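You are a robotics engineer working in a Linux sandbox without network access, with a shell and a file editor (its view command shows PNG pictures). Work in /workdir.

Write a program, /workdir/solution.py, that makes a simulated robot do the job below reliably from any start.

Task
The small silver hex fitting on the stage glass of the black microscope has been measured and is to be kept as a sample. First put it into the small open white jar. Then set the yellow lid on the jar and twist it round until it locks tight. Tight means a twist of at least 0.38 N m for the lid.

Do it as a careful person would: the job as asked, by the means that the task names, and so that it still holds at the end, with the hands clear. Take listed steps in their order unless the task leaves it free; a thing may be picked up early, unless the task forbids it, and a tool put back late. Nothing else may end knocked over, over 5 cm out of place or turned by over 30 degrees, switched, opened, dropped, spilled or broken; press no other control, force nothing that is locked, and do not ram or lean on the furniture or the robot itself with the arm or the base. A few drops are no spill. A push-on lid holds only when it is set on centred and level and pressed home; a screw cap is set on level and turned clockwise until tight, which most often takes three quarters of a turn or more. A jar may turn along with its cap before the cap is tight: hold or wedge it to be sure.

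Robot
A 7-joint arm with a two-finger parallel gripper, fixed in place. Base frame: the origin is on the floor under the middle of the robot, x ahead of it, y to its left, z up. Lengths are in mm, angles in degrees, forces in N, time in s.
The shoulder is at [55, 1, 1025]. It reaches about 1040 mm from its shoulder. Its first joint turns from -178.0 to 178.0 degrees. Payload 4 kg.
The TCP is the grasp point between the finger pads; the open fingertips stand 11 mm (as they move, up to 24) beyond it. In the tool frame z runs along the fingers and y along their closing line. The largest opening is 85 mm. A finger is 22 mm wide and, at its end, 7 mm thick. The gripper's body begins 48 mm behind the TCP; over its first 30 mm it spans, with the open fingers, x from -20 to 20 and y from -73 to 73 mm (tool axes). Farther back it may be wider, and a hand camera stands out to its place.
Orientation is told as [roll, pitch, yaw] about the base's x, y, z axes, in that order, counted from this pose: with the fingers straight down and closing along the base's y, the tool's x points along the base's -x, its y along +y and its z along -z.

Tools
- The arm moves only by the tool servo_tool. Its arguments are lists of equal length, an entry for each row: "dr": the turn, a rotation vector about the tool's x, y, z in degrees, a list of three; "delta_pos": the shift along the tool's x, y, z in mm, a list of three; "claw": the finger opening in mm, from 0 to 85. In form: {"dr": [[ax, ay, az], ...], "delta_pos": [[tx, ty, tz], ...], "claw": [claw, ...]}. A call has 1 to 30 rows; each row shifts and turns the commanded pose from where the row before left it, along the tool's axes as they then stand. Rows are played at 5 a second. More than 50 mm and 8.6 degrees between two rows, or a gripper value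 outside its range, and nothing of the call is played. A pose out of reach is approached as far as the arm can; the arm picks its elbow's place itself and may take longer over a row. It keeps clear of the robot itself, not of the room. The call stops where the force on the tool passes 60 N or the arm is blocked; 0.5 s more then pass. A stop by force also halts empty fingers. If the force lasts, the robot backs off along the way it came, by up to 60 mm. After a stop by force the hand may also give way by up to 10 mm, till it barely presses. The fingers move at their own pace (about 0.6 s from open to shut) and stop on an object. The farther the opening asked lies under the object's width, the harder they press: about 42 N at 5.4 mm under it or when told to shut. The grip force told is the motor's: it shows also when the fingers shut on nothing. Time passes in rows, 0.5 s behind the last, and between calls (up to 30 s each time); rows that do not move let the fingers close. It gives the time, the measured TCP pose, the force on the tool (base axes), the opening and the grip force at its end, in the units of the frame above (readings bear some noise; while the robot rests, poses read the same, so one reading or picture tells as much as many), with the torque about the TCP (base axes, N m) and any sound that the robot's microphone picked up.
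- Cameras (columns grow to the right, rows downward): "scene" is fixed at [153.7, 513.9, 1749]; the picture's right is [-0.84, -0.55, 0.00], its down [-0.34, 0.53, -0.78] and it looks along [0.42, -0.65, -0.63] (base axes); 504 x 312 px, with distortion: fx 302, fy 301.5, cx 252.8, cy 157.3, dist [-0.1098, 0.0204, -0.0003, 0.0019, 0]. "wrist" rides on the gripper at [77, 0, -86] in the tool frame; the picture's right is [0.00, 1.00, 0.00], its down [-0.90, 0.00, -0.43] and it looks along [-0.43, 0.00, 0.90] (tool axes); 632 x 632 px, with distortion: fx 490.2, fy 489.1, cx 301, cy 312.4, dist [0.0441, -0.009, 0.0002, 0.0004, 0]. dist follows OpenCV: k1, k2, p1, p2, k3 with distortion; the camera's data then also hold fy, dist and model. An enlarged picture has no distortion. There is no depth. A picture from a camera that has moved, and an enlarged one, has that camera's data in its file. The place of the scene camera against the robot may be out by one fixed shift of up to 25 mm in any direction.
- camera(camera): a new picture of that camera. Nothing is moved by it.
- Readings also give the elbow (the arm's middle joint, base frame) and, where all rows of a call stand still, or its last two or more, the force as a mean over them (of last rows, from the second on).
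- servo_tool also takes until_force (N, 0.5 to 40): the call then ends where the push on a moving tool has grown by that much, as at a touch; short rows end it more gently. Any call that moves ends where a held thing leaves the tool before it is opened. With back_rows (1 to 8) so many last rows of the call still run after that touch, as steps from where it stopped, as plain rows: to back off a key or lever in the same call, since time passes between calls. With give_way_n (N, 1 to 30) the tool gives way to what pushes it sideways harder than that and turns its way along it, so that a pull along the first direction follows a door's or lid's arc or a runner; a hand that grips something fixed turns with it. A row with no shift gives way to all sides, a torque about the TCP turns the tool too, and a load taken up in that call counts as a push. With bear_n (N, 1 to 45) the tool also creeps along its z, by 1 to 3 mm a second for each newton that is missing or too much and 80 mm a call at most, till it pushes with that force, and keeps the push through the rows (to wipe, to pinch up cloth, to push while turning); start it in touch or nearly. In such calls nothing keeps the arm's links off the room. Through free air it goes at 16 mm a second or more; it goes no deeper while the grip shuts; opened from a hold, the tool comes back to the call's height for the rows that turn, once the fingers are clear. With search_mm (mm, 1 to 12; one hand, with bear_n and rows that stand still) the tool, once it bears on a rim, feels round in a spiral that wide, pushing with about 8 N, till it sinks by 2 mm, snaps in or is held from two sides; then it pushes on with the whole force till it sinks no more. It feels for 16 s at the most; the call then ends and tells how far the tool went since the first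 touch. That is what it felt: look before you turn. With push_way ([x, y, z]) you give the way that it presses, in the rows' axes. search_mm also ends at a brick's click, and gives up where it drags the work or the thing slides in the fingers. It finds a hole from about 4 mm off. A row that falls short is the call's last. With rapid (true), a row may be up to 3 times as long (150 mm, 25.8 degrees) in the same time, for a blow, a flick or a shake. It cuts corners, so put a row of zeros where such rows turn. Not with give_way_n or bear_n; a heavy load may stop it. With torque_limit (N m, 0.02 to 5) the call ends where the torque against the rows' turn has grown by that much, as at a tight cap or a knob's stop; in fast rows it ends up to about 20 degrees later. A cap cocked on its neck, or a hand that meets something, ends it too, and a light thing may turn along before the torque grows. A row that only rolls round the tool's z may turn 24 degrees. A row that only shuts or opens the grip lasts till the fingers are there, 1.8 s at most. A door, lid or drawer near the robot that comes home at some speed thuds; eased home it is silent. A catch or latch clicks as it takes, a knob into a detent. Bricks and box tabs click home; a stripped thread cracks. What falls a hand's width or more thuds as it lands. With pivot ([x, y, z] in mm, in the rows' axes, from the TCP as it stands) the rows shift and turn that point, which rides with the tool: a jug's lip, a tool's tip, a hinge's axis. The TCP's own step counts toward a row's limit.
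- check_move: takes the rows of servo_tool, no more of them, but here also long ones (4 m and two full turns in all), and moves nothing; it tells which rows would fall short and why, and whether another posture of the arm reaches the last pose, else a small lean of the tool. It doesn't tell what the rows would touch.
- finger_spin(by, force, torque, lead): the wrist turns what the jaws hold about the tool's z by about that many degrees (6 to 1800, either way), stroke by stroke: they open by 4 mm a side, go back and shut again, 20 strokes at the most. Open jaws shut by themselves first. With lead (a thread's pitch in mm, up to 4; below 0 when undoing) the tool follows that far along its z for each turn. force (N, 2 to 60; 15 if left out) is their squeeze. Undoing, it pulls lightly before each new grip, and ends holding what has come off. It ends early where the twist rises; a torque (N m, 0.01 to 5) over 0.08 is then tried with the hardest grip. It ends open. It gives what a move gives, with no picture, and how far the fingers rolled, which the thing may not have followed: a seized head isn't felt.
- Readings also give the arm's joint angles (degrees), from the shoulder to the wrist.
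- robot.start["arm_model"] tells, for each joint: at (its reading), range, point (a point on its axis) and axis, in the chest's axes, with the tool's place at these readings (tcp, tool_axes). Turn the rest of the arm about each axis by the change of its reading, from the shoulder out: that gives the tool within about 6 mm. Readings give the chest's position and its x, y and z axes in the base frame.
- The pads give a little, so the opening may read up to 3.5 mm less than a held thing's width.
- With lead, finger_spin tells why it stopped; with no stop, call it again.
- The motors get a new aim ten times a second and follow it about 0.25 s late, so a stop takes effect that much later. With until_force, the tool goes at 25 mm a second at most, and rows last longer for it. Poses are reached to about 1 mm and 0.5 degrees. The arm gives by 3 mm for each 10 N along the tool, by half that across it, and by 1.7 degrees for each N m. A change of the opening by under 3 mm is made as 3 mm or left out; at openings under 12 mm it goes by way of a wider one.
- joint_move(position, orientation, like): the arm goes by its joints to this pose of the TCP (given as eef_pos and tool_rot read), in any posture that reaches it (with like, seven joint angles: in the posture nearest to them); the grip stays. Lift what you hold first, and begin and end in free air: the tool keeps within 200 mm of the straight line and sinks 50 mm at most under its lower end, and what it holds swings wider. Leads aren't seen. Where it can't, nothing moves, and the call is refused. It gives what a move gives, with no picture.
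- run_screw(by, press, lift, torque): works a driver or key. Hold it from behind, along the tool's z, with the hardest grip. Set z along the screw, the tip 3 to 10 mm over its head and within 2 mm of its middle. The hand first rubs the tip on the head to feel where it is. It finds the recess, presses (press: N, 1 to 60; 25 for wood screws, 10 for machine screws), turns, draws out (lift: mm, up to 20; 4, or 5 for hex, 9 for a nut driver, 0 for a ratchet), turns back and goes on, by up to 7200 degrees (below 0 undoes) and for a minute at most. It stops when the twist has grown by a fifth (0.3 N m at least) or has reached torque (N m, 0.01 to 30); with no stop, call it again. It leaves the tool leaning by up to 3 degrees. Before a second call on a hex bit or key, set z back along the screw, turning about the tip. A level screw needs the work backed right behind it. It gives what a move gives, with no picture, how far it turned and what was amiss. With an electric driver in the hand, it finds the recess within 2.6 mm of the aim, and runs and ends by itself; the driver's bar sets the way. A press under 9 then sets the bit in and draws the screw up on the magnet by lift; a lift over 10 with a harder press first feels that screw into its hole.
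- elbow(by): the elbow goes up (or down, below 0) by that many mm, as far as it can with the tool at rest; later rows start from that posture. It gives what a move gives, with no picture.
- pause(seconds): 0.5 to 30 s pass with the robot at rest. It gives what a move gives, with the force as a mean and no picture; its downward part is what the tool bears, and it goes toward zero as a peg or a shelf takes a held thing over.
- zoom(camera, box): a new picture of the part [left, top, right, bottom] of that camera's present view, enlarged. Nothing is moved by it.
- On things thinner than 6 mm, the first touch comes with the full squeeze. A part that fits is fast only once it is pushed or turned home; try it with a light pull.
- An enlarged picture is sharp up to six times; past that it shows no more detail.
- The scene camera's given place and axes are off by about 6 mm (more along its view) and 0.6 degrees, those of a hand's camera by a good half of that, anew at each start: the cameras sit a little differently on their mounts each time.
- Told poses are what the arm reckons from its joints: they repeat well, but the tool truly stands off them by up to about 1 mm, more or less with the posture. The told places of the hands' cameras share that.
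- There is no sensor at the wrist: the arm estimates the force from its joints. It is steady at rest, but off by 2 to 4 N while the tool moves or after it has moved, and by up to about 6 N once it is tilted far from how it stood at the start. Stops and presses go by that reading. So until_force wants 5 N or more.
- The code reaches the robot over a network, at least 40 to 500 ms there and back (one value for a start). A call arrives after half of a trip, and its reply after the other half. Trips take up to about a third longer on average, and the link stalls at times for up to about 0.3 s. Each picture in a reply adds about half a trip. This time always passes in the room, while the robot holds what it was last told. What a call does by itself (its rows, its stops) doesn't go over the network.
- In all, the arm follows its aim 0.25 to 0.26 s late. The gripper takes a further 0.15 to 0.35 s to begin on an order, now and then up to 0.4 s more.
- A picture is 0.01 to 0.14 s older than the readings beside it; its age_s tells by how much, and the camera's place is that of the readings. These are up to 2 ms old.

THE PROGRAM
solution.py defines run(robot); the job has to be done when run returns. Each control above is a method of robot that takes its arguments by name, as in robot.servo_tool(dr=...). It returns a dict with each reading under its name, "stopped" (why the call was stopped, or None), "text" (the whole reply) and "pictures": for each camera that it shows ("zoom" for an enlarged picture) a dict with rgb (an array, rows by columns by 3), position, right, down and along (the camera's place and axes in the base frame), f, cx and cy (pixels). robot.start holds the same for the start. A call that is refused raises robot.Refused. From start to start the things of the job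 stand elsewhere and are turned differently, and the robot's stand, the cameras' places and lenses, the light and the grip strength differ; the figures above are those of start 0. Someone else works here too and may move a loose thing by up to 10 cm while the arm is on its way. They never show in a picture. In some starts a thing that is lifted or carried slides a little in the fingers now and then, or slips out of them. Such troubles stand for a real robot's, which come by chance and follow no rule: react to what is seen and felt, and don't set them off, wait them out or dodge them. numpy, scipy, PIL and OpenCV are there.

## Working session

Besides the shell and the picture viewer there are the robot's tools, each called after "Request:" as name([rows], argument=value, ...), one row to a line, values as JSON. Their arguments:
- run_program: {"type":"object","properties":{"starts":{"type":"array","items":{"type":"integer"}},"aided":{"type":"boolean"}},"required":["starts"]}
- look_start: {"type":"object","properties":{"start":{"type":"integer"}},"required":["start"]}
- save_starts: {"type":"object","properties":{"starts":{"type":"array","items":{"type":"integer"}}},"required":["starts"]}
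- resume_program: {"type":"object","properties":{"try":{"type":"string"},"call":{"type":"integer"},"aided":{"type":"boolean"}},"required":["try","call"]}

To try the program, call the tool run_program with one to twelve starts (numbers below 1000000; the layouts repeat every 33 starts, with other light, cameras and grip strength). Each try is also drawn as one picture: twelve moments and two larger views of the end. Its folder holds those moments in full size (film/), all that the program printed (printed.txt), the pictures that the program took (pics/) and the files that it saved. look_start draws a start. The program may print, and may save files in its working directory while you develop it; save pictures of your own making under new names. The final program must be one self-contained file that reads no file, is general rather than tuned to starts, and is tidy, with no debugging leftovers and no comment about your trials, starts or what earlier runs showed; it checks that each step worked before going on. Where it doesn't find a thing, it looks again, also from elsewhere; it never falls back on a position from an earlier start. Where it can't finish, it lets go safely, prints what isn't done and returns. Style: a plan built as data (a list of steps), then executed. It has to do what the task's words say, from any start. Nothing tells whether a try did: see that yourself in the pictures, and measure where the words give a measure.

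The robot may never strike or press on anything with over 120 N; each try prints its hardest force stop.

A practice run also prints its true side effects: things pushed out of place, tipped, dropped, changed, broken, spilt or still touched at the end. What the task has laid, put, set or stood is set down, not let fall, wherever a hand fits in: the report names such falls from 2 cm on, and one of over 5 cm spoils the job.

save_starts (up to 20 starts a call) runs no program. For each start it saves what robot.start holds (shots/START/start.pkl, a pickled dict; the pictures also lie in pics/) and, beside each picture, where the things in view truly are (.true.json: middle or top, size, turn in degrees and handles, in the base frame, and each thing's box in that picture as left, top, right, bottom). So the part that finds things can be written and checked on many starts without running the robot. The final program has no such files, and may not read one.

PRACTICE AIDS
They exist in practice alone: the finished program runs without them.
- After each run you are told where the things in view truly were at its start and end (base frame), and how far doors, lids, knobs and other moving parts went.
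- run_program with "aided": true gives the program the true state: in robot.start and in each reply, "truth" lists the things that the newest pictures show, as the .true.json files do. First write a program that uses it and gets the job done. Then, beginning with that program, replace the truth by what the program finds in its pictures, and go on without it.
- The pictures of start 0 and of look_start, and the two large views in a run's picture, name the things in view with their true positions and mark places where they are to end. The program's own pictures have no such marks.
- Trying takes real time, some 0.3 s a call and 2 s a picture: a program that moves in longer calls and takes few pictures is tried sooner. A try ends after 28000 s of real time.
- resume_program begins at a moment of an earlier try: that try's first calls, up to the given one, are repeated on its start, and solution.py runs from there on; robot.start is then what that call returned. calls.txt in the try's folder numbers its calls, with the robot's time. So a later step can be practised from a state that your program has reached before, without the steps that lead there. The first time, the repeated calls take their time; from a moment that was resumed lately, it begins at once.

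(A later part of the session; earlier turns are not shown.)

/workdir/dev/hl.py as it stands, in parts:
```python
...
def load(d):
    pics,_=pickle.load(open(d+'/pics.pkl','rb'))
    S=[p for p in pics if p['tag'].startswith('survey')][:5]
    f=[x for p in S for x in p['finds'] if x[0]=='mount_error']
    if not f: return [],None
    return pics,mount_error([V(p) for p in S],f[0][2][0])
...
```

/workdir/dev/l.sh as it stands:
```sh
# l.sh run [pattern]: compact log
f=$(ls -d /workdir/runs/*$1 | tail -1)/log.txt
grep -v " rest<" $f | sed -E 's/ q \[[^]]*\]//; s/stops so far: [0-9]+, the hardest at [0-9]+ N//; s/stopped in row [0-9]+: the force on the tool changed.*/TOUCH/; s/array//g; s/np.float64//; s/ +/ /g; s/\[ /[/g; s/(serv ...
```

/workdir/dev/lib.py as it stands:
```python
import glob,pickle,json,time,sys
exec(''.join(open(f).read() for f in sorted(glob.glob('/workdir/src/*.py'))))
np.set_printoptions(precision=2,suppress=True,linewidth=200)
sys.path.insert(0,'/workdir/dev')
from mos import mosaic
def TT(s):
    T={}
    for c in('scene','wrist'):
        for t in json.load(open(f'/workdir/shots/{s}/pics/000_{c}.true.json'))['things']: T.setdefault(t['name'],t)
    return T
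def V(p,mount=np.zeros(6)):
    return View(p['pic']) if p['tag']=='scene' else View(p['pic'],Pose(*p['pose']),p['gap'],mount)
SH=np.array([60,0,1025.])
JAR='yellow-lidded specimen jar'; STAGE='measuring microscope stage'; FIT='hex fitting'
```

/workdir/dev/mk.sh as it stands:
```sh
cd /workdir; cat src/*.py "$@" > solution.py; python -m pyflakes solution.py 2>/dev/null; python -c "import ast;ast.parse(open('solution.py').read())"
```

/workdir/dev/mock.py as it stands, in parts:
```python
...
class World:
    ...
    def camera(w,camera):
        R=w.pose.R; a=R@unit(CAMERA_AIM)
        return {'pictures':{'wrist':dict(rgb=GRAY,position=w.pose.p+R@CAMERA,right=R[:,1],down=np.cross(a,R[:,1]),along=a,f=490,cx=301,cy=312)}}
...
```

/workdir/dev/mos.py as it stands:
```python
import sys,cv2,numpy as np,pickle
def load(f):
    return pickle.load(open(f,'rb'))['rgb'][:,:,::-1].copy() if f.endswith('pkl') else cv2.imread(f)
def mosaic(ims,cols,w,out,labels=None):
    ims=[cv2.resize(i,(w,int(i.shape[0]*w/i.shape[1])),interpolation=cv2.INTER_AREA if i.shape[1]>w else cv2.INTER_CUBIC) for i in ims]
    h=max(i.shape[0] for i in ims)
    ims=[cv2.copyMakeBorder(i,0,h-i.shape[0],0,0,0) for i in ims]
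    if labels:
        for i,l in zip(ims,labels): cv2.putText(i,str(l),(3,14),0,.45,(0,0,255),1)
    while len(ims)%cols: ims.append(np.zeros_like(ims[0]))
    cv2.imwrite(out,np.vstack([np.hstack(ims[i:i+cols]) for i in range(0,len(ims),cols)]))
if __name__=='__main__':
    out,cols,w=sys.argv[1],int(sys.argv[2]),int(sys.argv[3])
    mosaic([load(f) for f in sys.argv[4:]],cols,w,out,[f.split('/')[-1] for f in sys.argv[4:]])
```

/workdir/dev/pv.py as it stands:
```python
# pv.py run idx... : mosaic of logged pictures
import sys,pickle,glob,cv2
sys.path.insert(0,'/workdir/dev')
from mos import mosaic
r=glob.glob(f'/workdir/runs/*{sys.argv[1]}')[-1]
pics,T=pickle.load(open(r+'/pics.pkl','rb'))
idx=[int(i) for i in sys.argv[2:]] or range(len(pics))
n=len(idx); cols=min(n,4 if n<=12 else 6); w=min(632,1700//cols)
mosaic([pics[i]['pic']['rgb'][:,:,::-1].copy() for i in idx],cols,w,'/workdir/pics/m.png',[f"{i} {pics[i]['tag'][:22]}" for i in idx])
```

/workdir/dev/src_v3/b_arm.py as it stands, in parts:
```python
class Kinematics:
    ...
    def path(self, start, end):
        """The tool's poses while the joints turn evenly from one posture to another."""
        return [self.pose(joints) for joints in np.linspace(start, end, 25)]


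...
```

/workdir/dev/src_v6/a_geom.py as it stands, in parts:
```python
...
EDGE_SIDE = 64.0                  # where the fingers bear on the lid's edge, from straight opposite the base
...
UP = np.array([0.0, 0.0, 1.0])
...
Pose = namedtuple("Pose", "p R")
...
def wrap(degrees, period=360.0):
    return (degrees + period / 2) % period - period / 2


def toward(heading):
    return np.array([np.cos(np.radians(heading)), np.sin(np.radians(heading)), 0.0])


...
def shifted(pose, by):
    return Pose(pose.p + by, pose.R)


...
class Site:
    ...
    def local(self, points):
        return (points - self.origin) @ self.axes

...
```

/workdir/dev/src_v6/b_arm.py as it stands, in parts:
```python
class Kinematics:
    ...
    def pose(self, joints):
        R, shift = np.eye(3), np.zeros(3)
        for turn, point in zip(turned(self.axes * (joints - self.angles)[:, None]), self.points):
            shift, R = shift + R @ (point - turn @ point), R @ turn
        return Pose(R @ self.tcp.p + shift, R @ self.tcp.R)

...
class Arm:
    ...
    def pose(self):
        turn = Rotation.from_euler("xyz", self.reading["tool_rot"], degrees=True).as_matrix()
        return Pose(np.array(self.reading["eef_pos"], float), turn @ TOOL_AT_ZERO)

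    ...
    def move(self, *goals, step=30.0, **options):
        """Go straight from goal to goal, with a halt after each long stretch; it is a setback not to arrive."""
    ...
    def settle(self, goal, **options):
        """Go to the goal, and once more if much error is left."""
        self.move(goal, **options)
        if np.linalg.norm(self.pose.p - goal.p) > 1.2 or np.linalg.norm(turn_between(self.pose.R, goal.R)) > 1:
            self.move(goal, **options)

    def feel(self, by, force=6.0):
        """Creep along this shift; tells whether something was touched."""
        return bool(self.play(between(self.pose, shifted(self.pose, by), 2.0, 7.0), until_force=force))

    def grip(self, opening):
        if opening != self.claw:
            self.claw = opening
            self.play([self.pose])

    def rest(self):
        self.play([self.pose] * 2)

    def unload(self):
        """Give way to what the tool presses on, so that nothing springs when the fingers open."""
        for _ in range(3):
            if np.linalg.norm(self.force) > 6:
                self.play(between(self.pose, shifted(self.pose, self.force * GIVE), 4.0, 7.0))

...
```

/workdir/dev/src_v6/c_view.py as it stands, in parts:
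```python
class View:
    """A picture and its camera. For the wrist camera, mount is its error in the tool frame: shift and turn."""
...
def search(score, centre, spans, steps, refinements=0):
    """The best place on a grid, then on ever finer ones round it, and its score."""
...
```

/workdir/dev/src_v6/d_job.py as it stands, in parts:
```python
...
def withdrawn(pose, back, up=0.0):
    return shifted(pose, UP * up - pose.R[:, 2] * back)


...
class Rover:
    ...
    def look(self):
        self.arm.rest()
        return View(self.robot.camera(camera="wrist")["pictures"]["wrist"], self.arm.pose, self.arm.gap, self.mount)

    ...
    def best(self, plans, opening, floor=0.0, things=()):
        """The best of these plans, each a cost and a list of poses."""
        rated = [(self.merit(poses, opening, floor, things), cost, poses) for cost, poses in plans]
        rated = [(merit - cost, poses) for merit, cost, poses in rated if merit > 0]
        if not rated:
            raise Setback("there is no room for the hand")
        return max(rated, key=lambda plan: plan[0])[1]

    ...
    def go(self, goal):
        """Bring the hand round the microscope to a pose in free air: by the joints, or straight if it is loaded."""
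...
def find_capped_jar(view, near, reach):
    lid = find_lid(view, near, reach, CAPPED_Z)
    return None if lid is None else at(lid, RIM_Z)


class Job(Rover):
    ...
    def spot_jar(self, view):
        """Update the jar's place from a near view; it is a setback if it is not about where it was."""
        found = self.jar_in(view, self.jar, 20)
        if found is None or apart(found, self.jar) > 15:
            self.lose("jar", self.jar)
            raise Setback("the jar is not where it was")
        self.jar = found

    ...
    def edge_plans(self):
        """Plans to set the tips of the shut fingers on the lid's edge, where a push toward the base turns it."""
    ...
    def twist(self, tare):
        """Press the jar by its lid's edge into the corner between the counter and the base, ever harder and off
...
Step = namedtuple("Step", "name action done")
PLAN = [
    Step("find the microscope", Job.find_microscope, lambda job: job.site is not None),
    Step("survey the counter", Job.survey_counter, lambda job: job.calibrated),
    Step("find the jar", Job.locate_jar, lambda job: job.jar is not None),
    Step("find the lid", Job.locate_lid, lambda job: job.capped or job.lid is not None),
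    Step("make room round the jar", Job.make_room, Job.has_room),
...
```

View /workdir/runs/071_start12/film.png

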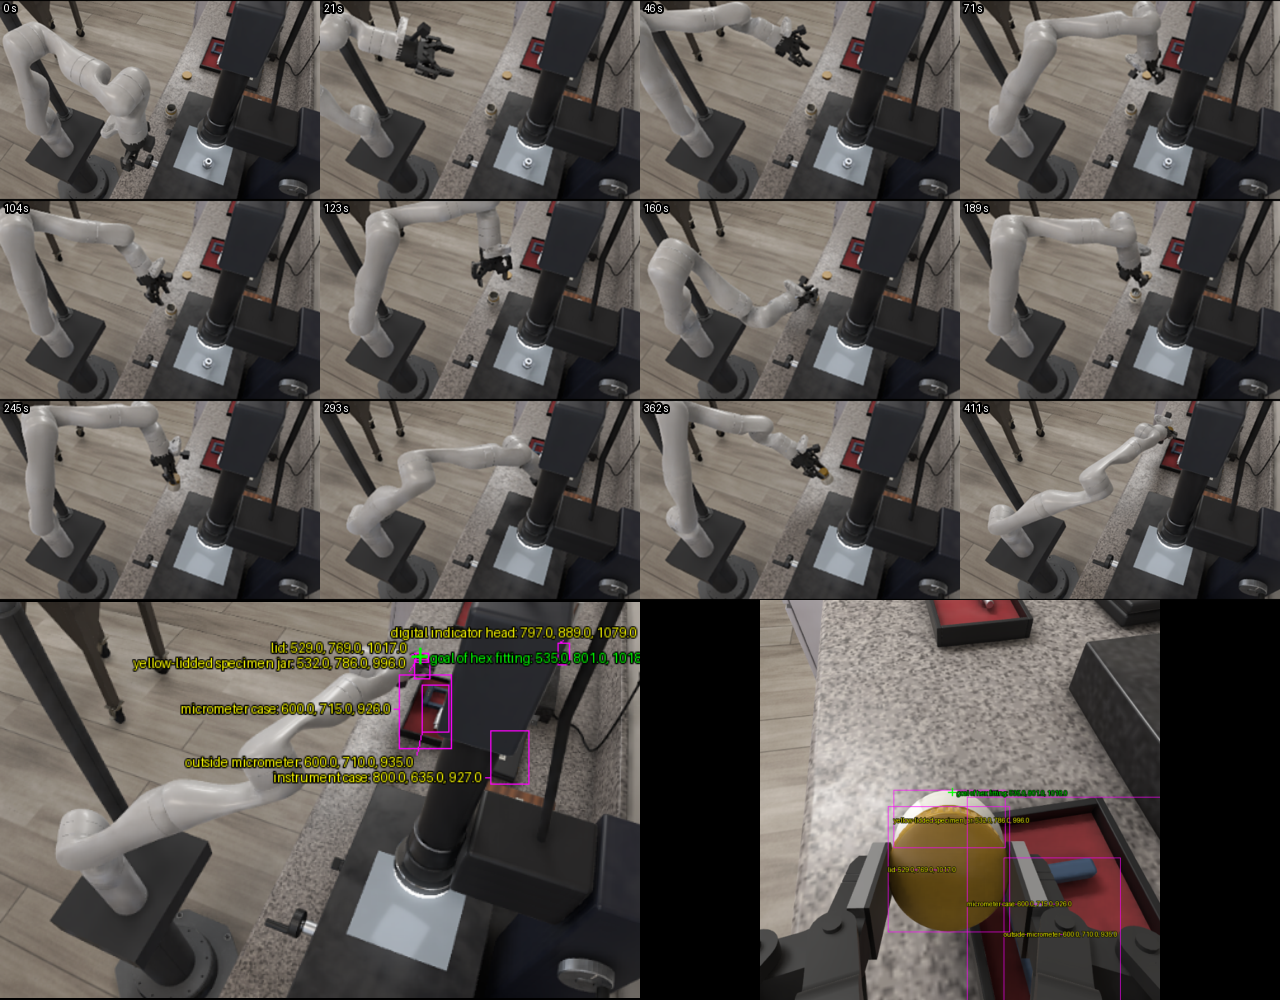

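```bash
cd /workdir && sh dev/l.sh 071_start8 "STEP|PIC|pick_out|find_fitting|: |take<|stopped" 200 | awk '/STEP make room/{p=1} p' | head -120
```

```text
STEP make room round the jar call 22
26 PIC 7 carry_jar<move_jar<make_room<action fit[710, -298, 1155]y161t0 jar[691, 162, 943]y26t0 lid[500, 163, 921]y-90t0
29 PIC 8 carry_jar<move_jar<make_room<action fit[710, -298, 1155]y161t0 jar[691, 162, 943]y26t0 lid[500, 163, 921]y-90t0
31 t72 grip<take<carry_jar [684.6 163.6 982.7] h-12.1 t30.3 r-0.2 F [-0.9 -1. 2.1] Tz 0.26 g 41.1 23.6 
38 PIC 9 set_jar_down<move_jar<make_room<action fit[710, -298, 1155]y161t0 jar[608, 100, 943]y29t0 lid[500, 163, 921]y-90t0
STEP find the fitting call 39
44 PIC 10 seek<locate_fitting<action fit[710, -298, 1155]y161t0 jar[608, 100, 943]y29t0
 pick_out_fitting (([710.6, -299.2, 1155. ]), 'axis', ([0., 0.])) [0.67] 0.7s
STEP take the fitting call 44
49 PIC 11 grasp_fitting<take_fitting<action fit[710, -298, 1155]y161t0 jar[608, 100, 943]y29t0
 find_fitting (([709.1, -297.8, 1155. ]), 'axis', ([0., 0.])) [0.61, 0.0] 0.4s
52 t107 grip<take<grasp_fitting [707.3 -283.9 1174.3] h-84.6 t64.7 r-0.1 F [-0.7 -1.4 -2.2] Tz -0.06 g 20.1 23.7 
STEP put the fitting into the jar call 54
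55 t114 move<go<bottle_fitting [620.9 81.6 1135.9] h-52.4 t64.8 r0.0 F [-1.8 -2. -0.7] Tz 0.24 g 0.0 17.7 heard: thud stopped in row 15: the held thing left the tool; the commanded pose is now the mea
put the fitting into the jar: the arm did not get there (stopped in row 15: the held thing left the tool; the commanded pose is now the measured one)
STEP find the jar call 56
60 PIC 12 seek<locate_jar<action fit[616, -35, 926]y141t99 jar[608, 100, 943]y29t0 lid[500, 163, 921]y-90t0
STEP find the fitting call 60
64 PIC 13 look_down_on_jar<locate_fitting<action fit[616, -35, 926]y141t99 jar[608, 100, 943]y29t0 lid[500, 163, 921]y-90t0
68 PIC 14 seek<locate_fitting<action fit[616, -35, 926]y141t99 jar[608, 100, 943]y29t0 lid[500, 163, 921]y-90t0
 pick_out_fitting None [0.52] 7.0s
72 PIC 15 seek<locate_fitting<action fit[616, -35, 926]y141t99 jar[608, 100, 943]y29t0
 pick_out_fitting None [0.52] 7.6s
76 PIC 16 seek<locate_fitting<action fit[616, -35, 926]y141t99 jar[608, 100, 943]y29t0 lid[500, 163, 921]y-90t0
 pick_out_fitting (([616.8, -34.3, 926.2]), 'axis', ([-21.2, -52.5])) [0.67] 3.9s
STEP shift the fitting to where it can be taken call 76
81 PIC 17 grasp_fitting<shift_fitting<action fit[616, -35, 926]y141t99 jar[608, 100, 943]y29t0 lid[500, 163, 921]y-90t0
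 find_fitting (([616.1, -34.8, 926.2]), 'axis', ([-21.2, -52.5])) [0.54, 99.0] 0.4s
84 t186 grip<take<grasp_fitting [610.7 -30.6 942. ] h-36.7 t30.0 r-0.0 F [-1. -0.3 -0.4] Tz 0.11 g 29.9 24.1 
87 t191 move<go<put_aside [542.8 -6.2 1030.1] h-76.6 t30.0 r-0.2 F [-0.2 -0.2 0.1] Tz 0.16 g 0.0 19.6 heard: thud stopped in row 7: the held thing left the tool; the commanded pose is now the measured
shift the fitting to where it can be taken: the arm did not get there (stopped in row 7: the held thing left the tool; the commanded pose is now the measured one)
STEP find the jar call 88
92 PIC 18 seek<locate_jar<action fit[533, -47, 926]y111t99 jar[608, 100, 943]y29t0 lid[500, 163, 921]y-90t0
STEP find the fitting call 92
96 PIC 19 look_down_on_jar<locate_fitting<action fit[533, -47, 926]y111t99 jar[608, 100, 943]y29t0 lid[500, 163, 921]y-90t0
100 PIC 20 seek<locate_fitting<action fit[533, -47, 926]y111t99 jar[608, 100, 943]y29t0 lid[500, 163, 921]y-90t0
 pick_out_fitting (([534. , -47. , 926.2]), 'axis', ([-56.5, -3.9])) [0.63] 1.2s
STEP take the fitting call 100
105 PIC 21 grasp_fitting<take_fitting<action fit[533, -47, 926]y111t99 jar[608, 100, 943]y29t0 lid[500, 163, 921]y-90t0
 find_fitting (([535.2, -47. , 926.2]), 'axis', ([-56. , -7.9])) [0.71, 99.0] 0.4s
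108 t236 grip<take<grasp_fitting [516.1 -49. 941.5] h-172.2 t25.0 r-0.0 F [0.3 -1.4 0.8] Tz 0.18 g 20.4 24.0 
STEP put the fitting into the jar call 110
111 t242 move<go<bottle_fitting [559.2 -2.9 1055.8] h-103.4 t18.0 r-5.6 F [-0.2 -1.5 0.3] Tz 0.08 g 0.0 16.8 stopped in row 12: the held thing left the tool; the commanded pose is now the measured one
put the fitting into the jar: the arm did not get there (stopped in row 12: the held thing left the tool; the commanded pose is now the measured one)
STEP find the jar call 112
116 PIC 22 seek<locate_jar<action fit[671, -114, 926]y-112t99 jar[608, 100, 943]y29t0 lid[500, 163, 921]y-90t0
STEP find the fitting call 116
120 PIC 23 look_down_on_jar<locate_fitting<action fit[671, -114, 926]y-112t99 jar[608, 100, 943]y29t0 lid[500, 163, 921]y-90t0
124 PIC 24 seek<locate_fitting<action fit[671, -114, 926]y-112t99 jar[608, 100, 943]y29t0 lid[500, 163, 921]y-90t0
 pick_out_fitting None [0.52] 6.9s
128 PIC 25 seek<locate_fitting<action fit[671, -114, 926]y-112t99 jar[608, 100, 943]y29t0
 pick_out_fitting None [0.52] 7.1s
132 PIC 26 seek<locate_fitting<action fit[671, -114, 926]y-112t99 jar[608, 100, 943]y29t0 lid[500, 163, 921]y-90t0
 pick_out_fitting None [0.52] 7.2s
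136 PIC 27 seek<locate_fitting<action fit[671, -114, 926]y-112t99 jar[608, 100, 943]y29t0 lid[500, 163, 921]y-90t0
 pick_out_fitting None [0.52] 6.9s
140 PIC 28 seek<locate_fitting<action fit[671, -114, 926]y-112t99 jar[608, 100, 943]y29t0 lid[500, 163, 921]y-90t0
 pick_out_fitting None [0.52] 7.1s
143 PIC 29 seek<locate_fitting<action fit[671, -114, 926]y-112t99 jar[608, 100, 943]y29t0 lid[500, 163, 921]y-90t0
 pick_out_fitting None [0.52] 8.0s
148 PIC 30 seek<locate_fitting<action fit[671, -114, 926]y-112t99 jar[608, 100, 943]y29t0
 pick_out_fitting None [0.52] 5.7s
153 PIC 31 seek<locate_fitting<action fit[671, -114, 926]y-112t99 jar[608, 100, 943]y29t0 lid[500, 163, 921]y-90t0
 pick_out_fitting None [0.52] 7.0s
157 PIC 32 seek<locate_fitting<action fit[671, -114, 926]y-112t99 jar[608, 100, 943]y29t0
 pick_out_fitting None [0.52] 4.7s
161 PIC 33 seek<locate_fitting<action fit[671, -114, 926]y-112t99 jar[608, 100, 943]y29t0 lid[500, 163, 921]y-90t0
 pick_out_fitting None [0.52] 4.7s
165 PIC 34 seek<locate_fitting<action fit[671, -114, 926]y-112t99 jar[608, 100, 943]y29t0 lid[500, 163, 921]y-90t0
 pick_out_fitting (([542.3, -207.3, 926.2]), 'axis', ([-56.5, -3.9])) [0.52] 5.7s
STEP take the fitting call 165
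170 PIC 35 grasp_fitting<take_fitting<action fit[671, -114, 926]y-112t99 jar[608, 100, 943]y29t0 lid[500, 163, 921]y-90t0
 find_fitting None [0.33, 99.0] 0.3s
take the fitting: the fitting is not as it was
STEP find the fitting call 172
178 PIC 36 look_down_on_jar<locate_fitting<action fit[671, -114, 926]y-112t99 jar[608, 100, 943]y29t0 lid[500, 163, 921]y-90t0
183 PIC 37 seek<locate_fitting<action fit[671, -114, 926]y-112t99 jar[608, 100, 943]y29t0 lid[500, 163, 921]y-90t0
 pick_out_fitting None [0.52] 4.8s
188 PIC 38 seek<locate_fitting<action fit[671, -114, 926]y-112t99 jar[608, 100, 943]y29t0
 pick_out_fitting None [0.52] 5.9s
192 PIC 39 seek<locate_fitting<action fit[671, -114, 926]y-112t99 jar[608, 100, 943]y29t0 lid[500, 163, 921]y-90t0
 pick_out_fitting None [0.52] 5.4s
196 PIC 40 seek<locate_fitting<action fit[671, -114, 926]y-112t99 jar[608, 100, 943]y29t0 lid[500, 163, 921]y-90t0
 pick_out_fitting None [0.52] 4.7s
200 PIC 41 seek<locate_fitting<action fit[671, -114, 926]y-112t99 jar[608, 100, 943]y29t0 lid[500, 163, 921]y-90t0
 pick_out_fitting None [0.52] 5.0s
203 PIC 42 seek<locate_fitting<action fit[671, -114, 926]y-112t99 jar[608, 100, 943]y29t0 lid[500, 163, 921]y-90t0
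 pick_out_fitting None [0.52] 5.0s
208 PIC 43 seek<locate_fitting<action fit[671, -114, 926]y-112t99 jar[608, 100, 943]y29t0
 pick_out_fitting None [0.52] 7.8s
212 PIC 44 seek<locate_fitting<action fit[671, -114, 926]y-112t99 jar[608, 100, 943]y29t0 lid[500, 163, 921]y-90t0
 pick_out_fitting None [0.52] 6.6s
216 PIC 45 seek<locate_fitting<action fit[671, -114, 926]y-112t99 jar[608, 100, 943]y29t0
 pick_out_fitting None [0.52] 7.0s
220 PIC 46 seek<locate_fitting<action fit[671, -114, 926]y-112t99 jar[608, 100, 943]y29t0 lid[500, 163, 921]y-90t0
 pick_out_fitting (([672.1, -113.5, 926.2]), 'axis', ([-56.5, 3.9])) [0.59] 5.3s
STEP shift the fitting to where it can be taken call 220
225 PIC 47 grasp_fitting<shift_fitting<action fit[671, -114, 926]y-112t99 jar[608, 100, 943]y29t0 lid[500, 163, 921]y-90t0
 find_fitting (([670.8, -113.5, 926.2]), 'axis', ([-56. , 7.9])) [0.76, 99.0] 0.4s
228 t620 grip<take<grasp_fitting [673.4 -92.2 947. ] h-97.5 t75.1 r-0.1 F [-0.1 1.1 -0.9] Tz 0.0 g 30.4 24.0 
230 t622 move<grasp_fitting<shift_fitting [680.2 -45.5 964.8] h-97.6 t75.1 r-0.1 F [-1.3 -1.3 -2.4] Tz 0.1 g 0.0 18.8 stopped in row 3: the held thing left the tool; the commanded pose is now the meas
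shift the fitting to where it can be taken: the arm did not get there (stopped in row 3: the held thing left the tool; the commanded pose is now the measured one)
STEP find the jar call 232
236 PIC 48 seek<locate_jar<action fit[675, -51, 926]y106t99 jar[608, 100, 943]y29t0 lid[500, 163, 921]y-90t0
Not done: find the fitting; shift the fitting to where it can be taken; take the fitting; put the fitting into the jar; take the lid; set the lid on the jar; run the lid down its thread; wedge the jar
```

```bash
cd /workdir && python dev/pv.py 071_start12 27 28 29
```

```text
(no output)
```

View /workdir/pics/m.png

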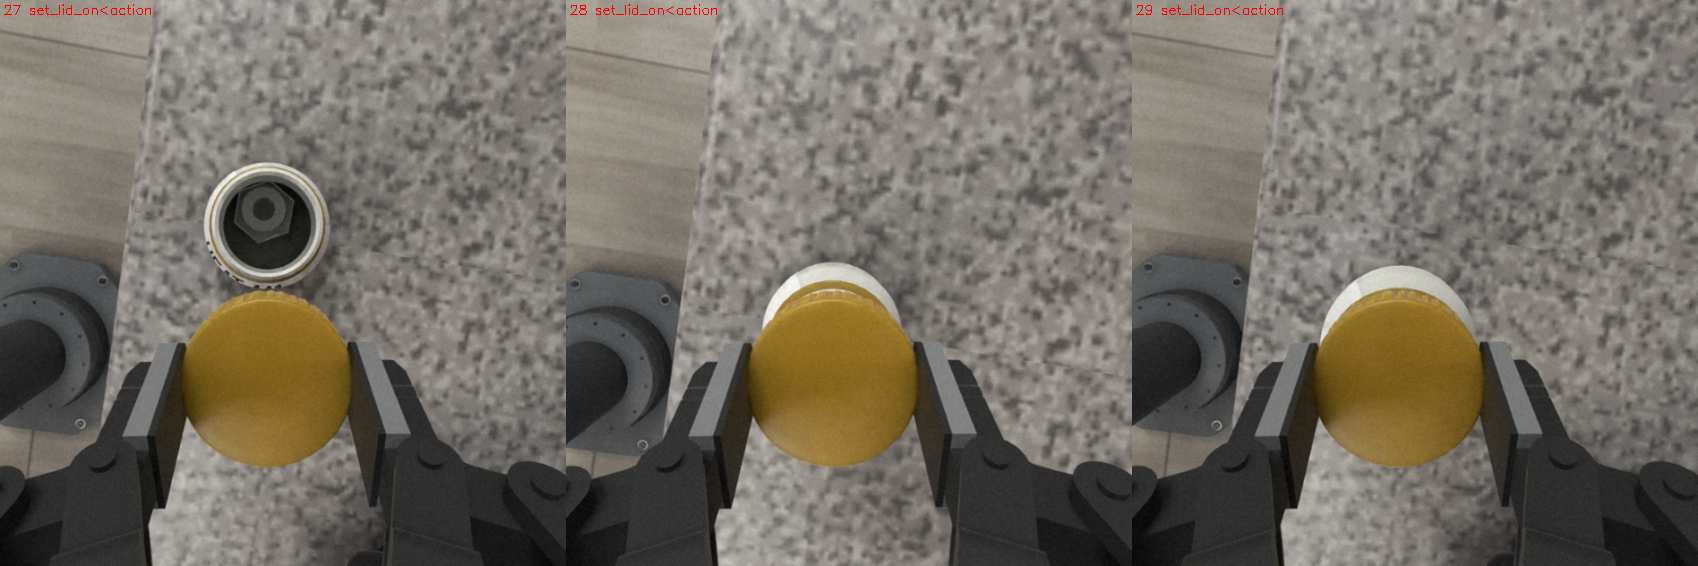

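```bash
cd /workdir && cat > dev/tw.py <<'E'
# tw.py runs: per twist: touch height, vision error, forces, REL
import sys,glob,re,numpy as np
for r in sys.argv[1:]:
  for d in sorted(glob.glob(f'/workdir/runs/{r}_start*'),key=lambda d:int(d.split('start')[1])):
    L=open(d+'/log.txt').read().split('\n')
    idx=[i for i,l in enumerate(L) if l.startswith('STEP twist')]
    for i in idx:
        j=next((k for k in range(i+1,len(L)) if L[k].startswith('STEP')),len(L))
        B=L[i:j]; rel=[int(m[1]) for l in B for m in [re.search(r'REL (-?\d+)',l)] if m]
        tr=[np.array(eval(m[1])) for l in B for m in [re.search(r'lid(\[[^]]*\])',l)] if m and 'PIC' in l]
        se=[np.array(m[1].split(),float) for l in B for m in [re.search(r'find_lid \[([^]]*)\]',l)] if m]
        z=[float(m[1].split()[2]) for l in B for m in [re.search(r'feel<tighten\S* \[([^]]*)\]',l)] if m]
        zs=[float(m[1].split()[2]) for l in B for m in [re.search(r'twist<tighten\S* \[([^]]*)\]',l)] if m]
        pr=[np.array(m[1].split(),float) for l in B for m in [re.search(r'# probe \[([^]]*)\]',l)] if m]
        if not z or not pr: continue
        print(d.split('/')[-1],'z',z,'err',(se[0]-tr[0]-0.5*np.sign(tr[0]))[:2].round(1) if tr else '','REL',rel,'moved',(se[-1]-se[0])[:2].round(0),'sink %.1f'%(z[-1]-min(zs)))
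        print('     T',' '.join('%.0f'%p[4] for p in pr),'| s',' '.join('%.0f'%p[5] for p in pr))
E
python dev/tw.py 068 071
```

```text
068_start0 z [992.7] err [-0.9  0.4] REL [-39, -55] moved [-2. -6.] sink 3.5
     T 1 14 27 38 45 49 45 34 20 | s 0 1 3 4 6 8 10 14 22
068_start1 z [991.4] err [-1.8  0.2] REL [-95, -109] moved [ 2. -3.] sink 1.5
     T -2 21 31 35 40 46 51 50 52 49 48 43 | s 0 2 4 6 8 9 10 11 12 13 14 15
068_start2 z [987.3] err [-1.9  4.9] REL [8, -5] moved [-6. -7.] sink 1.4
     T 0 19 30 40 48 54 53 52 51 49 50 50 50 51 51 54 | s 0 2 2 3 3 4 5 5 6 8 8 9 10 10 11 12
068_start3 z [990.4] err [-1.9  1.8] REL [-103, -115] moved [ 1. -5.] sink 1.8
     T 1 18 32 44 47 46 47 44 45 44 | s 0 1 3 4 6 7 8 11 12 15
068_start4 z [991.4] err [-2.9  1.6] REL [64, 49] moved [  2. -12.] sink 2.3
     T 1 15 23 37 37 41 45 48 40 | s 0 2 3 5 8 10 12 13 16
068_start5 z [991.6] err [-1.4  1.2] REL [67, 53] moved [ -2. -10.] sink 1.6
     T -2 17 31 46 48 50 50 51 52 52 51 51 50 51 50 53 | s 0 1 2 3 4 4 4 4 4 5 4 4 4 5 5 6
071_start2 z [985.8] err [-1.5  4.7] REL [42, 36] moved [-14. -14.] sink 27.2
     T 4 15 34 43 52 58 46 12 29 42 53 61 52 53 57 54 | s 0 -0 -0 -1 -1 -1 0 10 12 12 13 13 13 13 13 13
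071_start2 z [987.1] err [-1.4  4.1] REL [36, 36] moved [-9. -9.] sink 2.2
     T 0 19 36 45 55 57 55 58 56 59 56 55 54 58 55 55 | s 0 0 0 0 -0 -0 -0 -1 -1 -2 -2 -2 -2 -2 -3 -3
071_start6 z [992.7] err [0.4 1.6] REL [-59, -74] moved [ 0. -4.] sink 2.0
     T -2 14 28 41 46 51 53 53 53 52 50 50 45 35 | s 0 2 3 5 6 7 7 8 8 9 10 11 13 17
071_start6 z [992.7] err [-0.5  1.1] REL [-74, -74] moved [ 0. -5.] sink 1.6
     T 1 18 33 38 49 52 55 54 55 56 58 57 53 58 51 52 | s 0 2 3 4 6 6 6 6 6 6 6 7 7 7 8 8
071_start7 z [993.2] err [1.2 0.3] REL [-1, -15] moved [-1. -8.] sink 1.5
     T -1 16 29 39 38 37 34 | s 0 2 4 7 9 12 17
071_start7 z [992.7] err [1.  1.3] REL [-15, -18] moved [ 0. -2.] sink 1.3
     T 0 14 27 31 42 47 44 45 | s 0 3 5 8 9 12 14 17
071_start7 z [992.3] err [0.4 1. ] REL [-18, -18] moved [ 0. -4.] sink 1.8
     T 0 14 31 39 41 36 38 | s 0 2 4 6 8 12 15
071_start7 z [992.4] err [0.3 0.3] REL [-18, -18] moved [-1. -6.] sink 2.6
     T -0 16 33 43 50 48 45 42 20 | s 0 2 3 5 6 7 10 12 19
071_start9 z [993.0] err [-0.9  1.1] REL [113, 100] moved [-0. -9.] sink 2.5
     T -3 18 28 26 35 26 | s 0 2 4 9 11 16
071_start9 z [991.7] err [-1.1  1.6] REL [100, 99] moved [ -1. -19.] sink 18.1
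     T 0 16 34 45 50 55 56 54 56 54 56 55 54 49 48 | s 0 0 1 1 2 2 2 3 3 3 3 3 3 6 8
071_start9 z [992.7] err [-1.   0.6] REL [98, 98] moved [ -1. -13.] sink 3.7
     T 2 19 37 46 48 50 52 48 50 45 21 | s 0 1 2 2 3 4 5 6 8 10 17
071_start10 z [992.8] err [-0.1  1. ] REL [-94, -109] moved [-1. -6.] sink 2.4
     T -2 15 27 37 44 50 50 51 50 50 44 13 | s 0 2 3 4 6 7 7 8 9 11 13 23
071_start10 z [992.9] err [-0.8  0.9] REL [-109, -109] moved [ 1. -5.] sink 1.6
     T -0 17 32 44 50 54 53 52 53 52 50 49 47 38 46 48 | s 0 2 3 3 3 3 4 4 5 5 6 8 9 12 14 15
071_start11 z [994.3] err [0.9 0.7] REL [-128, -142] moved [-2. -5.] sink 2.3
     T 0 16 25 31 35 18 | s 0 2 5 8 11 19
071_start11 z [993.3] err [0.9 0.9] REL [-142, -142] moved [-2. -8.] sink 3.3
     T 2 17 32 44 51 52 50 53 49 44 44 41 21 | s 0 2 2 2 3 3 4 4 5 8 10 12 21
071_start11 z [993.4] err [0.2 1.2] REL [-142, -142] moved [ 3. -7.] sink 2.7
     T 0 14 28 37 44 45 44 42 45 | s 0 2 3 4 7 8 9 12 14
```

```bash
cd /workdir && cat dev/res.py; cat dev/ed.py; ls dev; sh dev/l.sh 071_start2 "mount_error|find_glass" 220; python dev/acc2.py "[(5,2)]" 071 2>&1 | tail -12 | cut -c1-250
```

```text
# res.py run call : build solution.py that resumes at the plan step that began after that call
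import sys,pickle,glob,base64,subprocess
r=glob.glob(f'/workdir/runs/*{sys.argv[1]}')[-1]; S=pickle.load(open(r+'/states.pkl','rb'))
if len(sys.argv)<3: print({k:v['step'] for k,v in S.items()}); sys.exit()
st=S[int(sys.argv[2])]; st['n']=int(sys.argv[2])
open('/workdir/dev/state.py','w').write(f"\nSTATE = {base64.b64encode(pickle.dumps(st))!r}\n")
subprocess.run(['sh','/workdir/dev/mk.sh','dev/harness.py','dev/state.py']+sys.argv[3:])
A,B,C,D=['/workdir/src/'+f for f in ('a_geom.py','b_arm.py','c_view.py','d_job.py')]
def sub(f,a,b,n=1):
    s=open(f).read(); assert s.count(a)>=1,(f,a); open(f,'w').write(s.replace(a,b) if n==0 else s.replace(a,b,n))
def cut(f,a,b,new):
    s=open(f).read(); i=s.index(a); j=s.index(b,i) if b else len(s); open(f,'w').write(s[:i]+new+s[j:])
acc.py
acc2.py
acc3.py
base.py
cal1.py
cal2.py
cal3.py
cal4.py
cal5.py
cal6.py
cal7.py
cal8.py
cal9.py
comp.py
drop.py
e1.py
e10.py
e11.py
e12.py
e13.py
e14.py
e15.py
e16.py
e17.py
e18.py
e2.py
e3.py
e4.py
e5.py
e6.py
e7.py
e8.py
e9.py
ed.py
fd.py
g.sh
harness.py
hf.py
hl.py
hl2.py
hl3.py
l.sh
lay.py
lay2.py
lay3.py
lay4.py
lay5.py
lay6.py
lay7.py
lay8.py
lay9.py
layouts.pkl
lg.sh
lib.py
lp.py
lp2.py
lp3.py
lp4.py
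lp5.py
lp6.py
lp7.py
m1.py
m2.py
m3.py
m4.py
m5.py
m6.py
m7.py
mk.sh
mock.py
mos.py
mounts.pkl
mv.py
pv.py
r1.py
res.py
sites.pkl
sites2.pkl
slide.py
src_v1
src_v2
src_v3
src_v4
src_v5
src_v6
state.py
stop.py
sum.py
t1.py
t10.py
t11.py
t12.py
t2.py
t3.py
t4.py
t5.py
t6.py
t7.py
t8.py
t9.py
tw.py
v1.py
v2.py
v3.py
v4.py
v5.py
v6.py
v7.py
x1.py
x10.py
x11.py
x12.py
x13.py
x14.py
x2.py
x3.py
x4.py
x5.py
x6.py
x7.py
x8.py
x9.py
 find_glass None [-0.04, 0.05] 0.4s
 find_glass (([379.7, -731. , 0. ]), (-44.8)) [0.38, 0.6, 0.22, 0.45] 0.3s
 find_glass (([377.8, -733.3, 0. ]), (-44.6)) [0.59, 0.6, 0.11, 0.4] 0.4s
 mount_error [0.6 -3. -1.9 -0.2 -0.1 0.5] [10.0, 1779.0, 0.48, -1.03, 0.3, -0.31, -1.01, -1.76] 1.7s
 find_glass (([381.1, -731.5, 0. ]), (-45.1)) [0.3, 0.6, 0.51, 0.27] 0.4s
5 2 mean [-0.39  0.56 -0.37  0.05 -0.79  0.29] sd [0.46 0.55 0.53 0.58 1.27 0.54] res [ 0.08  0.03 -0.11  0.12 -0.11] [0.5  0.18 0.18 0.49 0.64]
```

```bash
cd /workdir && cat > dev/y1.py <<'E'

def experiment(self):
    arm = self.arm
    arm.grip(60)
    self.go(self.best(self.edge_plans(), 0)[0])
    self.spot_jar(self.look())
    touch = self.best(self.edge_plans(), 0)[-1]
    print('touch', touch.p, 'jar', self.jar)
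    arm.grip(0)
    arm.settle(shifted(touch, UP * 7), until_force=8)
    arm.rest()
    tare = arm.force
    self.look()
    for dz in range(5, -11, -2):
        arm.move(shifted(touch, UP * dz)); arm.rest()
        print('# dz', dz, arm.pose.p - touch.p, arm.force - tare)
        self.look()
    arm.move(withdrawn(arm.pose, 60))
PLAN[:] = [Step('x', experiment, lambda job: bool(job.searches.update(x=1)) or job.searches['x'] > 1)]
E
python dev/res.py 071_start2 151 dev/y1.py
```

```text
(no output)
```

Request:
resume_program(try="071_start2", call=151, aided=true)

```text
start 2: the program ran to its end; ended at 343 s after 43 calls; force stops 0; side effects: none; picture: runs/072_start2/film.png
truly, at the start (base frame, mm): hex fitting middle [328.0, -718.0, 1155.0], turned -107.0 degrees; yellow-lidded specimen jar middle [424.0, -482.0, 943.0], turned 18.0 degrees
truly, at the end (base frame, mm): yellow-lidded specimen jar middle [301.0, -581.0, 943.0], turned -158.0 degrees; measuring microscope lamp dial middle [354.0, -552.0, 978.0], turned to 180.0 degrees (shut 0.0, open 180.0); lid middle [301.0, -581.0, 968.0], turned -116.0 degrees; measuring microscope front feed screw middle [220.0, -662.0, 1062.0], turned to 0.0 degrees (shut -3600.0, open 3600.0); measuring microscope cross slide middle [381.0, -735.0, 1062.0], slid to 0.0 (shut -20.0, open 20.0); measuring microscope stage middle [381.0, -736.0, 1114.0], slid to 0.0 (shut -20.0, open 20.0); fourth counter unit shallow drawer middle [261.0, -771.0, 765.0], slid to 0.0 (shut 0.0, open 394.0)
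truly, parts that move: third counter unit shallow drawer slides from 0 (shut) to 394 (open) mm: 0 at the start, 0 to 0 on the way, 0 at the end; measuring microscope cross slide slides from -20 (shut) to 20 (open) mm: 0 at the start, 0 to 0 on the way, 0 at the end; measuring microscope stage slides from -20 (shut) to 20 (open) mm: 0 at the start, 0 to 0 on the way, 0 at the end; measuring microscope front feed screw turns from -3600 (shut) to 3600 (open) degrees: 0 at the start, 0 to 0 on the way, 0 at the end; measuring microscope head slides from 0 (shut) to 40 (open) mm: 10 at the start, 10 to 10 on the way, 10 at the end; third counter unit medium drawer slides from 0 (shut) to 394 (open) mm: 0 at the start, 0 to 0 on the way, 0 at the end; measuring microscope lamp dial turns from 0 (shut) to 180 (open) degrees: 180 at the start, 180 to 180 on the way, 180 at the end; fourth counter unit shallow drawer slides from 0 (shut) to 394 (open) mm: 0 at the start, 0 to 0 on the way, 0 at the end
```

```bash
cd /workdir && sh dev/l.sh 072_start2 "touch|# dz|PIC" 200 | sed 's/fit\[[^j]*//'; python dev/pv.py 072_start2 0 1 6 7
```

```text
156 PIC 0 experiment<action jar[302, -580, 943]y-159t0 lid[302, -580, 968]y-117t0 REL 42
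touch [308.9 -538.8 994.1] jar [300.9 -577. 972. ]
161 PIC 1 experiment<action jar[302, -580, 943]y-159t0 lid[302, -580, 968]y-117t0 REL 42
# dz 5 [-0.1 -0.2 4.8] [-0.5 -1. -0.1]
165 PIC 2 experiment<action jar[302, -580, 943]y-159t0 lid[302, -580, 968]y-117t0 REL 42
# dz 3 [-0.2 0. 3.8] [0.6 -1.3 -0.3]
169 PIC 3 experiment<action jar[302, -580, 943]y-159t0 lid[302, -580, 968]y-117t0 REL 42
# dz 1 [-0.1 -0.2 0.5] [0.4 -0.2 0.2]
173 PIC 4 experiment<action jar[302, -580, 943]y-159t0 lid[302, -580, 968]y-117t0 REL 42
# dz -1 [-0.2 -0.1 -0.2] [0.5 -0.9 0. ]
177 PIC 5 experiment<action jar[302, -580, 943]y-159t0 lid[302, -580, 968]y-117t0 REL 42
# dz -3 [0.3 0.4 -3.6] [0.4 -1.9 0.4]
181 PIC 6 experiment<action jar[302, -580, 943]y-159t0 lid[302, -580, 968]y-117t0 REL 42
# dz -5 [-0.1 0.3 -4.6] [0.3 -2.3 2.2]
185 PIC 7 experiment<action jar[301, -580, 943]y-158t0 lid[301, -580, 968]y-117t0 REL 41
# dz -7 [0.6 0. -5.8] [0.2 -0.7 3.4]
189 PIC 8 experiment<action jar[301, -581, 943]y-159t0 lid[302, -581, 968]y-117t0 REL 42
# dz -9 [0.2 0.5 -7.5] [0.8 -0.6 5.7]
193 PIC 9 experiment<action jar[301, -581, 943]y-158t0 lid[301, -581, 968]y-117t0 REL 41
```

View /workdir/pics/m.png

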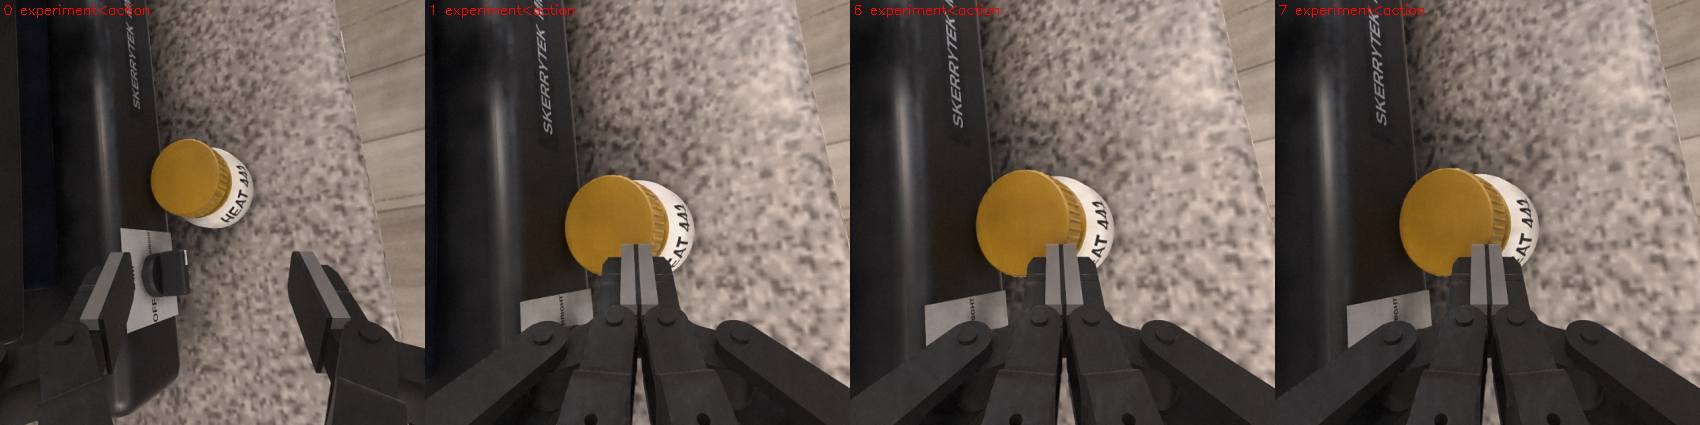

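```bash
cd /workdir && cat dev/lib.py | head -40; cat > dev/y2.py <<'E'
import pickle,sys
sys.path.insert(0,'/workdir/dev')
exec(''.join(open('/workdir/src/'+f).read() for f in ('a_geom.py','b_arm.py','c_view.py','d_job.py')))
np.set_printoptions(precision=1,suppress=True)
pics,T=pickle.load(open('/workdir/runs/072_start2/pics.pkl','rb'))
for p in pics:
    v=View(p['pic'],Pose(*p['pose']),p['gap'],p['mount'])
    t=[x for x in p['truth'] if x['name']=='lid'][0]
    f=find_capped_jar(v,np.array([301,-577,972.]),20)
    print(f,v.debug,t['centre'],p['pose'][0])
E
python dev/y2.py
```

```text
import glob,pickle,json,time,sys
exec(''.join(open(f).read() for f in sorted(glob.glob('/workdir/src/*.py'))))
np.set_printoptions(precision=2,suppress=True,linewidth=200)
sys.path.insert(0,'/workdir/dev')
from mos import mosaic
def TT(s):
    T={}
    for c in('scene','wrist'):
        for t in json.load(open(f'/workdir/shots/{s}/pics/000_{c}.true.json'))['things']: T.setdefault(t['name'],t)
    return T
def V(p,mount=np.zeros(6)):
    return View(p['pic']) if p['tag']=='scene' else View(p['pic'],Pose(*p['pose']),p['gap'],mount)
SH=np.array([60,0,1025.])
JAR='yellow-lidded specimen jar'; STAGE='measuring microscope stage'; FIT='hex fitting'
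[ 301. -577.  972.] (0.8000000173395331, 0.5281192064285278) [302.0, -580.0, 968.0] [ 322.6 -503.6 1040.2]
[ 300.3 -576.7  972. ] (0.8000000953674317, 0.6329294681549072) [302.0, -580.0, 968.0] [ 308.9 -539.  1001. ]
[ 300.3 -576.4  972. ] (0.8000000953674317, 0.6335547924041748) [302.0, -580.0, 968.0] [ 308.9 -539.   999. ]
[ 300.4 -576.6  972. ] (0.8000000953674317, 0.6375692367553711) [302.0, -580.0, 968.0] [ 308.7 -538.8  997.9]
[ 300.6 -576.5  972. ] (0.7997350692749023, 0.6277855396270752) [302.0, -580.0, 968.0] [ 308.8 -539.   994.6]
[ 300.5 -576.3  972. ] (0.8000000953674317, 0.6275946617126464) [302.0, -580.0, 968.0] [ 308.7 -538.9  993.8]
[ 300.6 -576.2  972. ] (0.8000000953674317, 0.6524600982666016) [302.0, -580.0, 968.0] [ 309.2 -538.4  990.5]
[ 300.3 -576.6  972. ] (0.8000000953674317, 0.6601406097412109) [301.0, -580.0, 968.0] [ 308.8 -538.5  989.5]
[ 300.5 -576.8  972. ] (0.8000000953674317, 0.6489181518554688) [302.0, -581.0, 968.0] [ 309.5 -538.9  988.3]
[ 299.8 -577.2  972. ] (0.8000000953674317, 0.6391731262207031) [301.0, -581.0, 968.0] [ 309.  -538.3  986.5]
```

```bash
cd /workdir && cat > dev/y3.py <<'E'

def experiment(self):
    arm = self.arm
    arm.grip(60)
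    self.go(self.best(self.edge_plans(), 0)[0])
    self.spot_jar(self.look())
    touch = self.best(self.edge_plans(), 0)[-1]
    h = self.site.yaw - EDGE_SIDE
    touch = shifted(touch, toward(h) * DR + toward(h + 90) * DL)
    arm.grip(0)
    arm.settle(shifted(touch, UP * 10), until_force=8)
    arm.rest()
    tare, tq = arm.force, arm.torque
    arm.feel(-UP * 22)
    print('# DR DL', DR, DL, 'touch dz', arm.pose.p[2] - touch.p[2])
    def probe(*v):
        F, M, R = arm.force - tare, (arm.torque - tq) * 1000, arm.pose.R
        f, m = R.T @ F, R.T @ M
        A = np.array([np.cross([1, 0, 0], f), np.cross([0, 1, 0], f)]).T
        xy = np.linalg.lstsq(A, m - np.cross([0, 0, 23.6], f), rcond=None)[0]
        r = self.robot.camera(camera='wrist')
        d = {t['name']: t for t in r['truth']}
        lid, jar = d['lid'], d['yellow-lidded specimen jar']
        c = np.array(lid['centre'])
        print('# P', np.array(v).round(0), 'xy', xy.round(1), 'M', round((M + np.cross(arm.pose.p - c, F))[2]), 'dz', round(arm.pose.p[2] - touch.p[2], 1), 'jar', self.site.local(c)[:2].round(0), jar['yaw'], 'rel', wrap(lid['yaw'] - jar['yaw']))
    self.probe = probe
    self.twist(tare)
    arm.unload()
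    arm.move(withdrawn(arm.pose, 60))
    self.look()
PLAN[:] = [Step('x', experiment, lambda job: bool(job.searches.update(x=1)) or job.searches['x'] > 1)]
E
echo "DR, DL = 5, 0" > dev/y0.py; python dev/res.py 071_start2 151 dev/y0.py dev/y3.py; python dev/res.py 071_start6 | tr ',' '\n' | grep twist;  python dev/res.py 071_start2 151 dev/y0.py dev/y3.py
```

```text
 122: 'twist the lid tight'
 150: 'twist the lid tight'
```

Request:
resume_program(try="071_start2", call=151, aided=true)

```text
start 2: the program ran to its end; ended at 327 s after 26 calls; force stops 0; side effects: none; picture: runs/073_start2/film.png
truly, at the start (base frame, mm): hex fitting middle [328.0, -718.0, 1155.0], turned -107.0 degrees; yellow-lidded specimen jar middle [424.0, -482.0, 943.0], turned 18.0 degrees
truly, at the end (base frame, mm): yellow-lidded specimen jar middle [297.0, -584.0, 943.0], turned -173.0 degrees; measuring microscope lamp dial middle [354.0, -552.0, 978.0], turned to 180.0 degrees (shut 0.0, open 180.0); lid middle [297.0, -584.0, 968.0], turned -144.0 degrees; measuring microscope front feed screw middle [220.0, -662.0, 1062.0], turned to 0.0 degrees (shut -3600.0, open 3600.0); measuring microscope cross slide middle [381.0, -735.0, 1062.0], slid to 0.0 (shut -20.0, open 20.0); measuring microscope stage middle [381.0, -736.0, 1114.0], slid to 0.0 (shut -20.0, open 20.0)
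truly, parts that move: measuring microscope front feed screw turns from -3600 (shut) to 3600 (open) degrees: 0 at the start, 0 to 0 on the way, 0 at the end; measuring microscope lamp dial turns from 0 (shut) to 180 (open) degrees: 180 at the start, 180 to 180 on the way, 180 at the end; measuring microscope cross slide slides from -20 (shut) to 20 (open) mm: 0 at the start, 0 to 0 on the way, 0 at the end; measuring microscope stage slides from -20 (shut) to 20 (open) mm: 0 at the start, 0 to 0 on the way, 0 at the end; measuring microscope head slides from 0 (shut) to 40 (open) mm: 10 at the start, 10 to 10 on the way, 10 at the end; fourth counter unit shallow drawer slides from 0 (shut) to 394 (open) mm: 0 at the start, 0 to 0 on the way, 0 at the end
```

```bash
cd /workdir && grep -E "^# (P|DR)|Error" $(ls -d runs/* | tail -1)/log.txt; grep PIC $(ls -d runs/* | tail -1)/log.txt | tail -1 | cut -c1-200
```

```text
# DR DL 5 0 touch dz 0.02135114239217728
# P [ 0. -2.  1.  3.  2.  0.] xy [ 802.  -278.6] M 131 dz 0.0 jar [-163.   51.] -159.0 rel 42.0
# P [-10.   4.  11.  18.  16.   2.] xy [-12.    1.7] M 187 dz 0.4 jar [-162.   50.] -159.0 rel 40.0
# P [-16.   8.  18.  28.  27.   4.] xy [-17.6  -0.5] M 597 dz 0.1 jar [-161.   49.] -159.0 rel 37.0
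# P [-20.   9.  25.  36.  32.   6.] xy [-6.5 -3.4] M 439 dz 0.3 jar [-161.   47.] -160.0 rel 33.0
# P [-19.  11.  29.  39.  28.  11.] xy [-12.    5.2] M 525 dz -0.2 jar [-161.   47.] -163.0 rel 31.0
# P [-19.  13.  32.  42.  26.  16.] xy [-6.  -1.7] M 482 dz -0.8 jar [-161.   47.] -168.0 rel 29.0
177 PIC 7 experiment<action | jar[297, -584, 943]y-173t0 lid[297, -584, 968]y-144t0 REL 29
```

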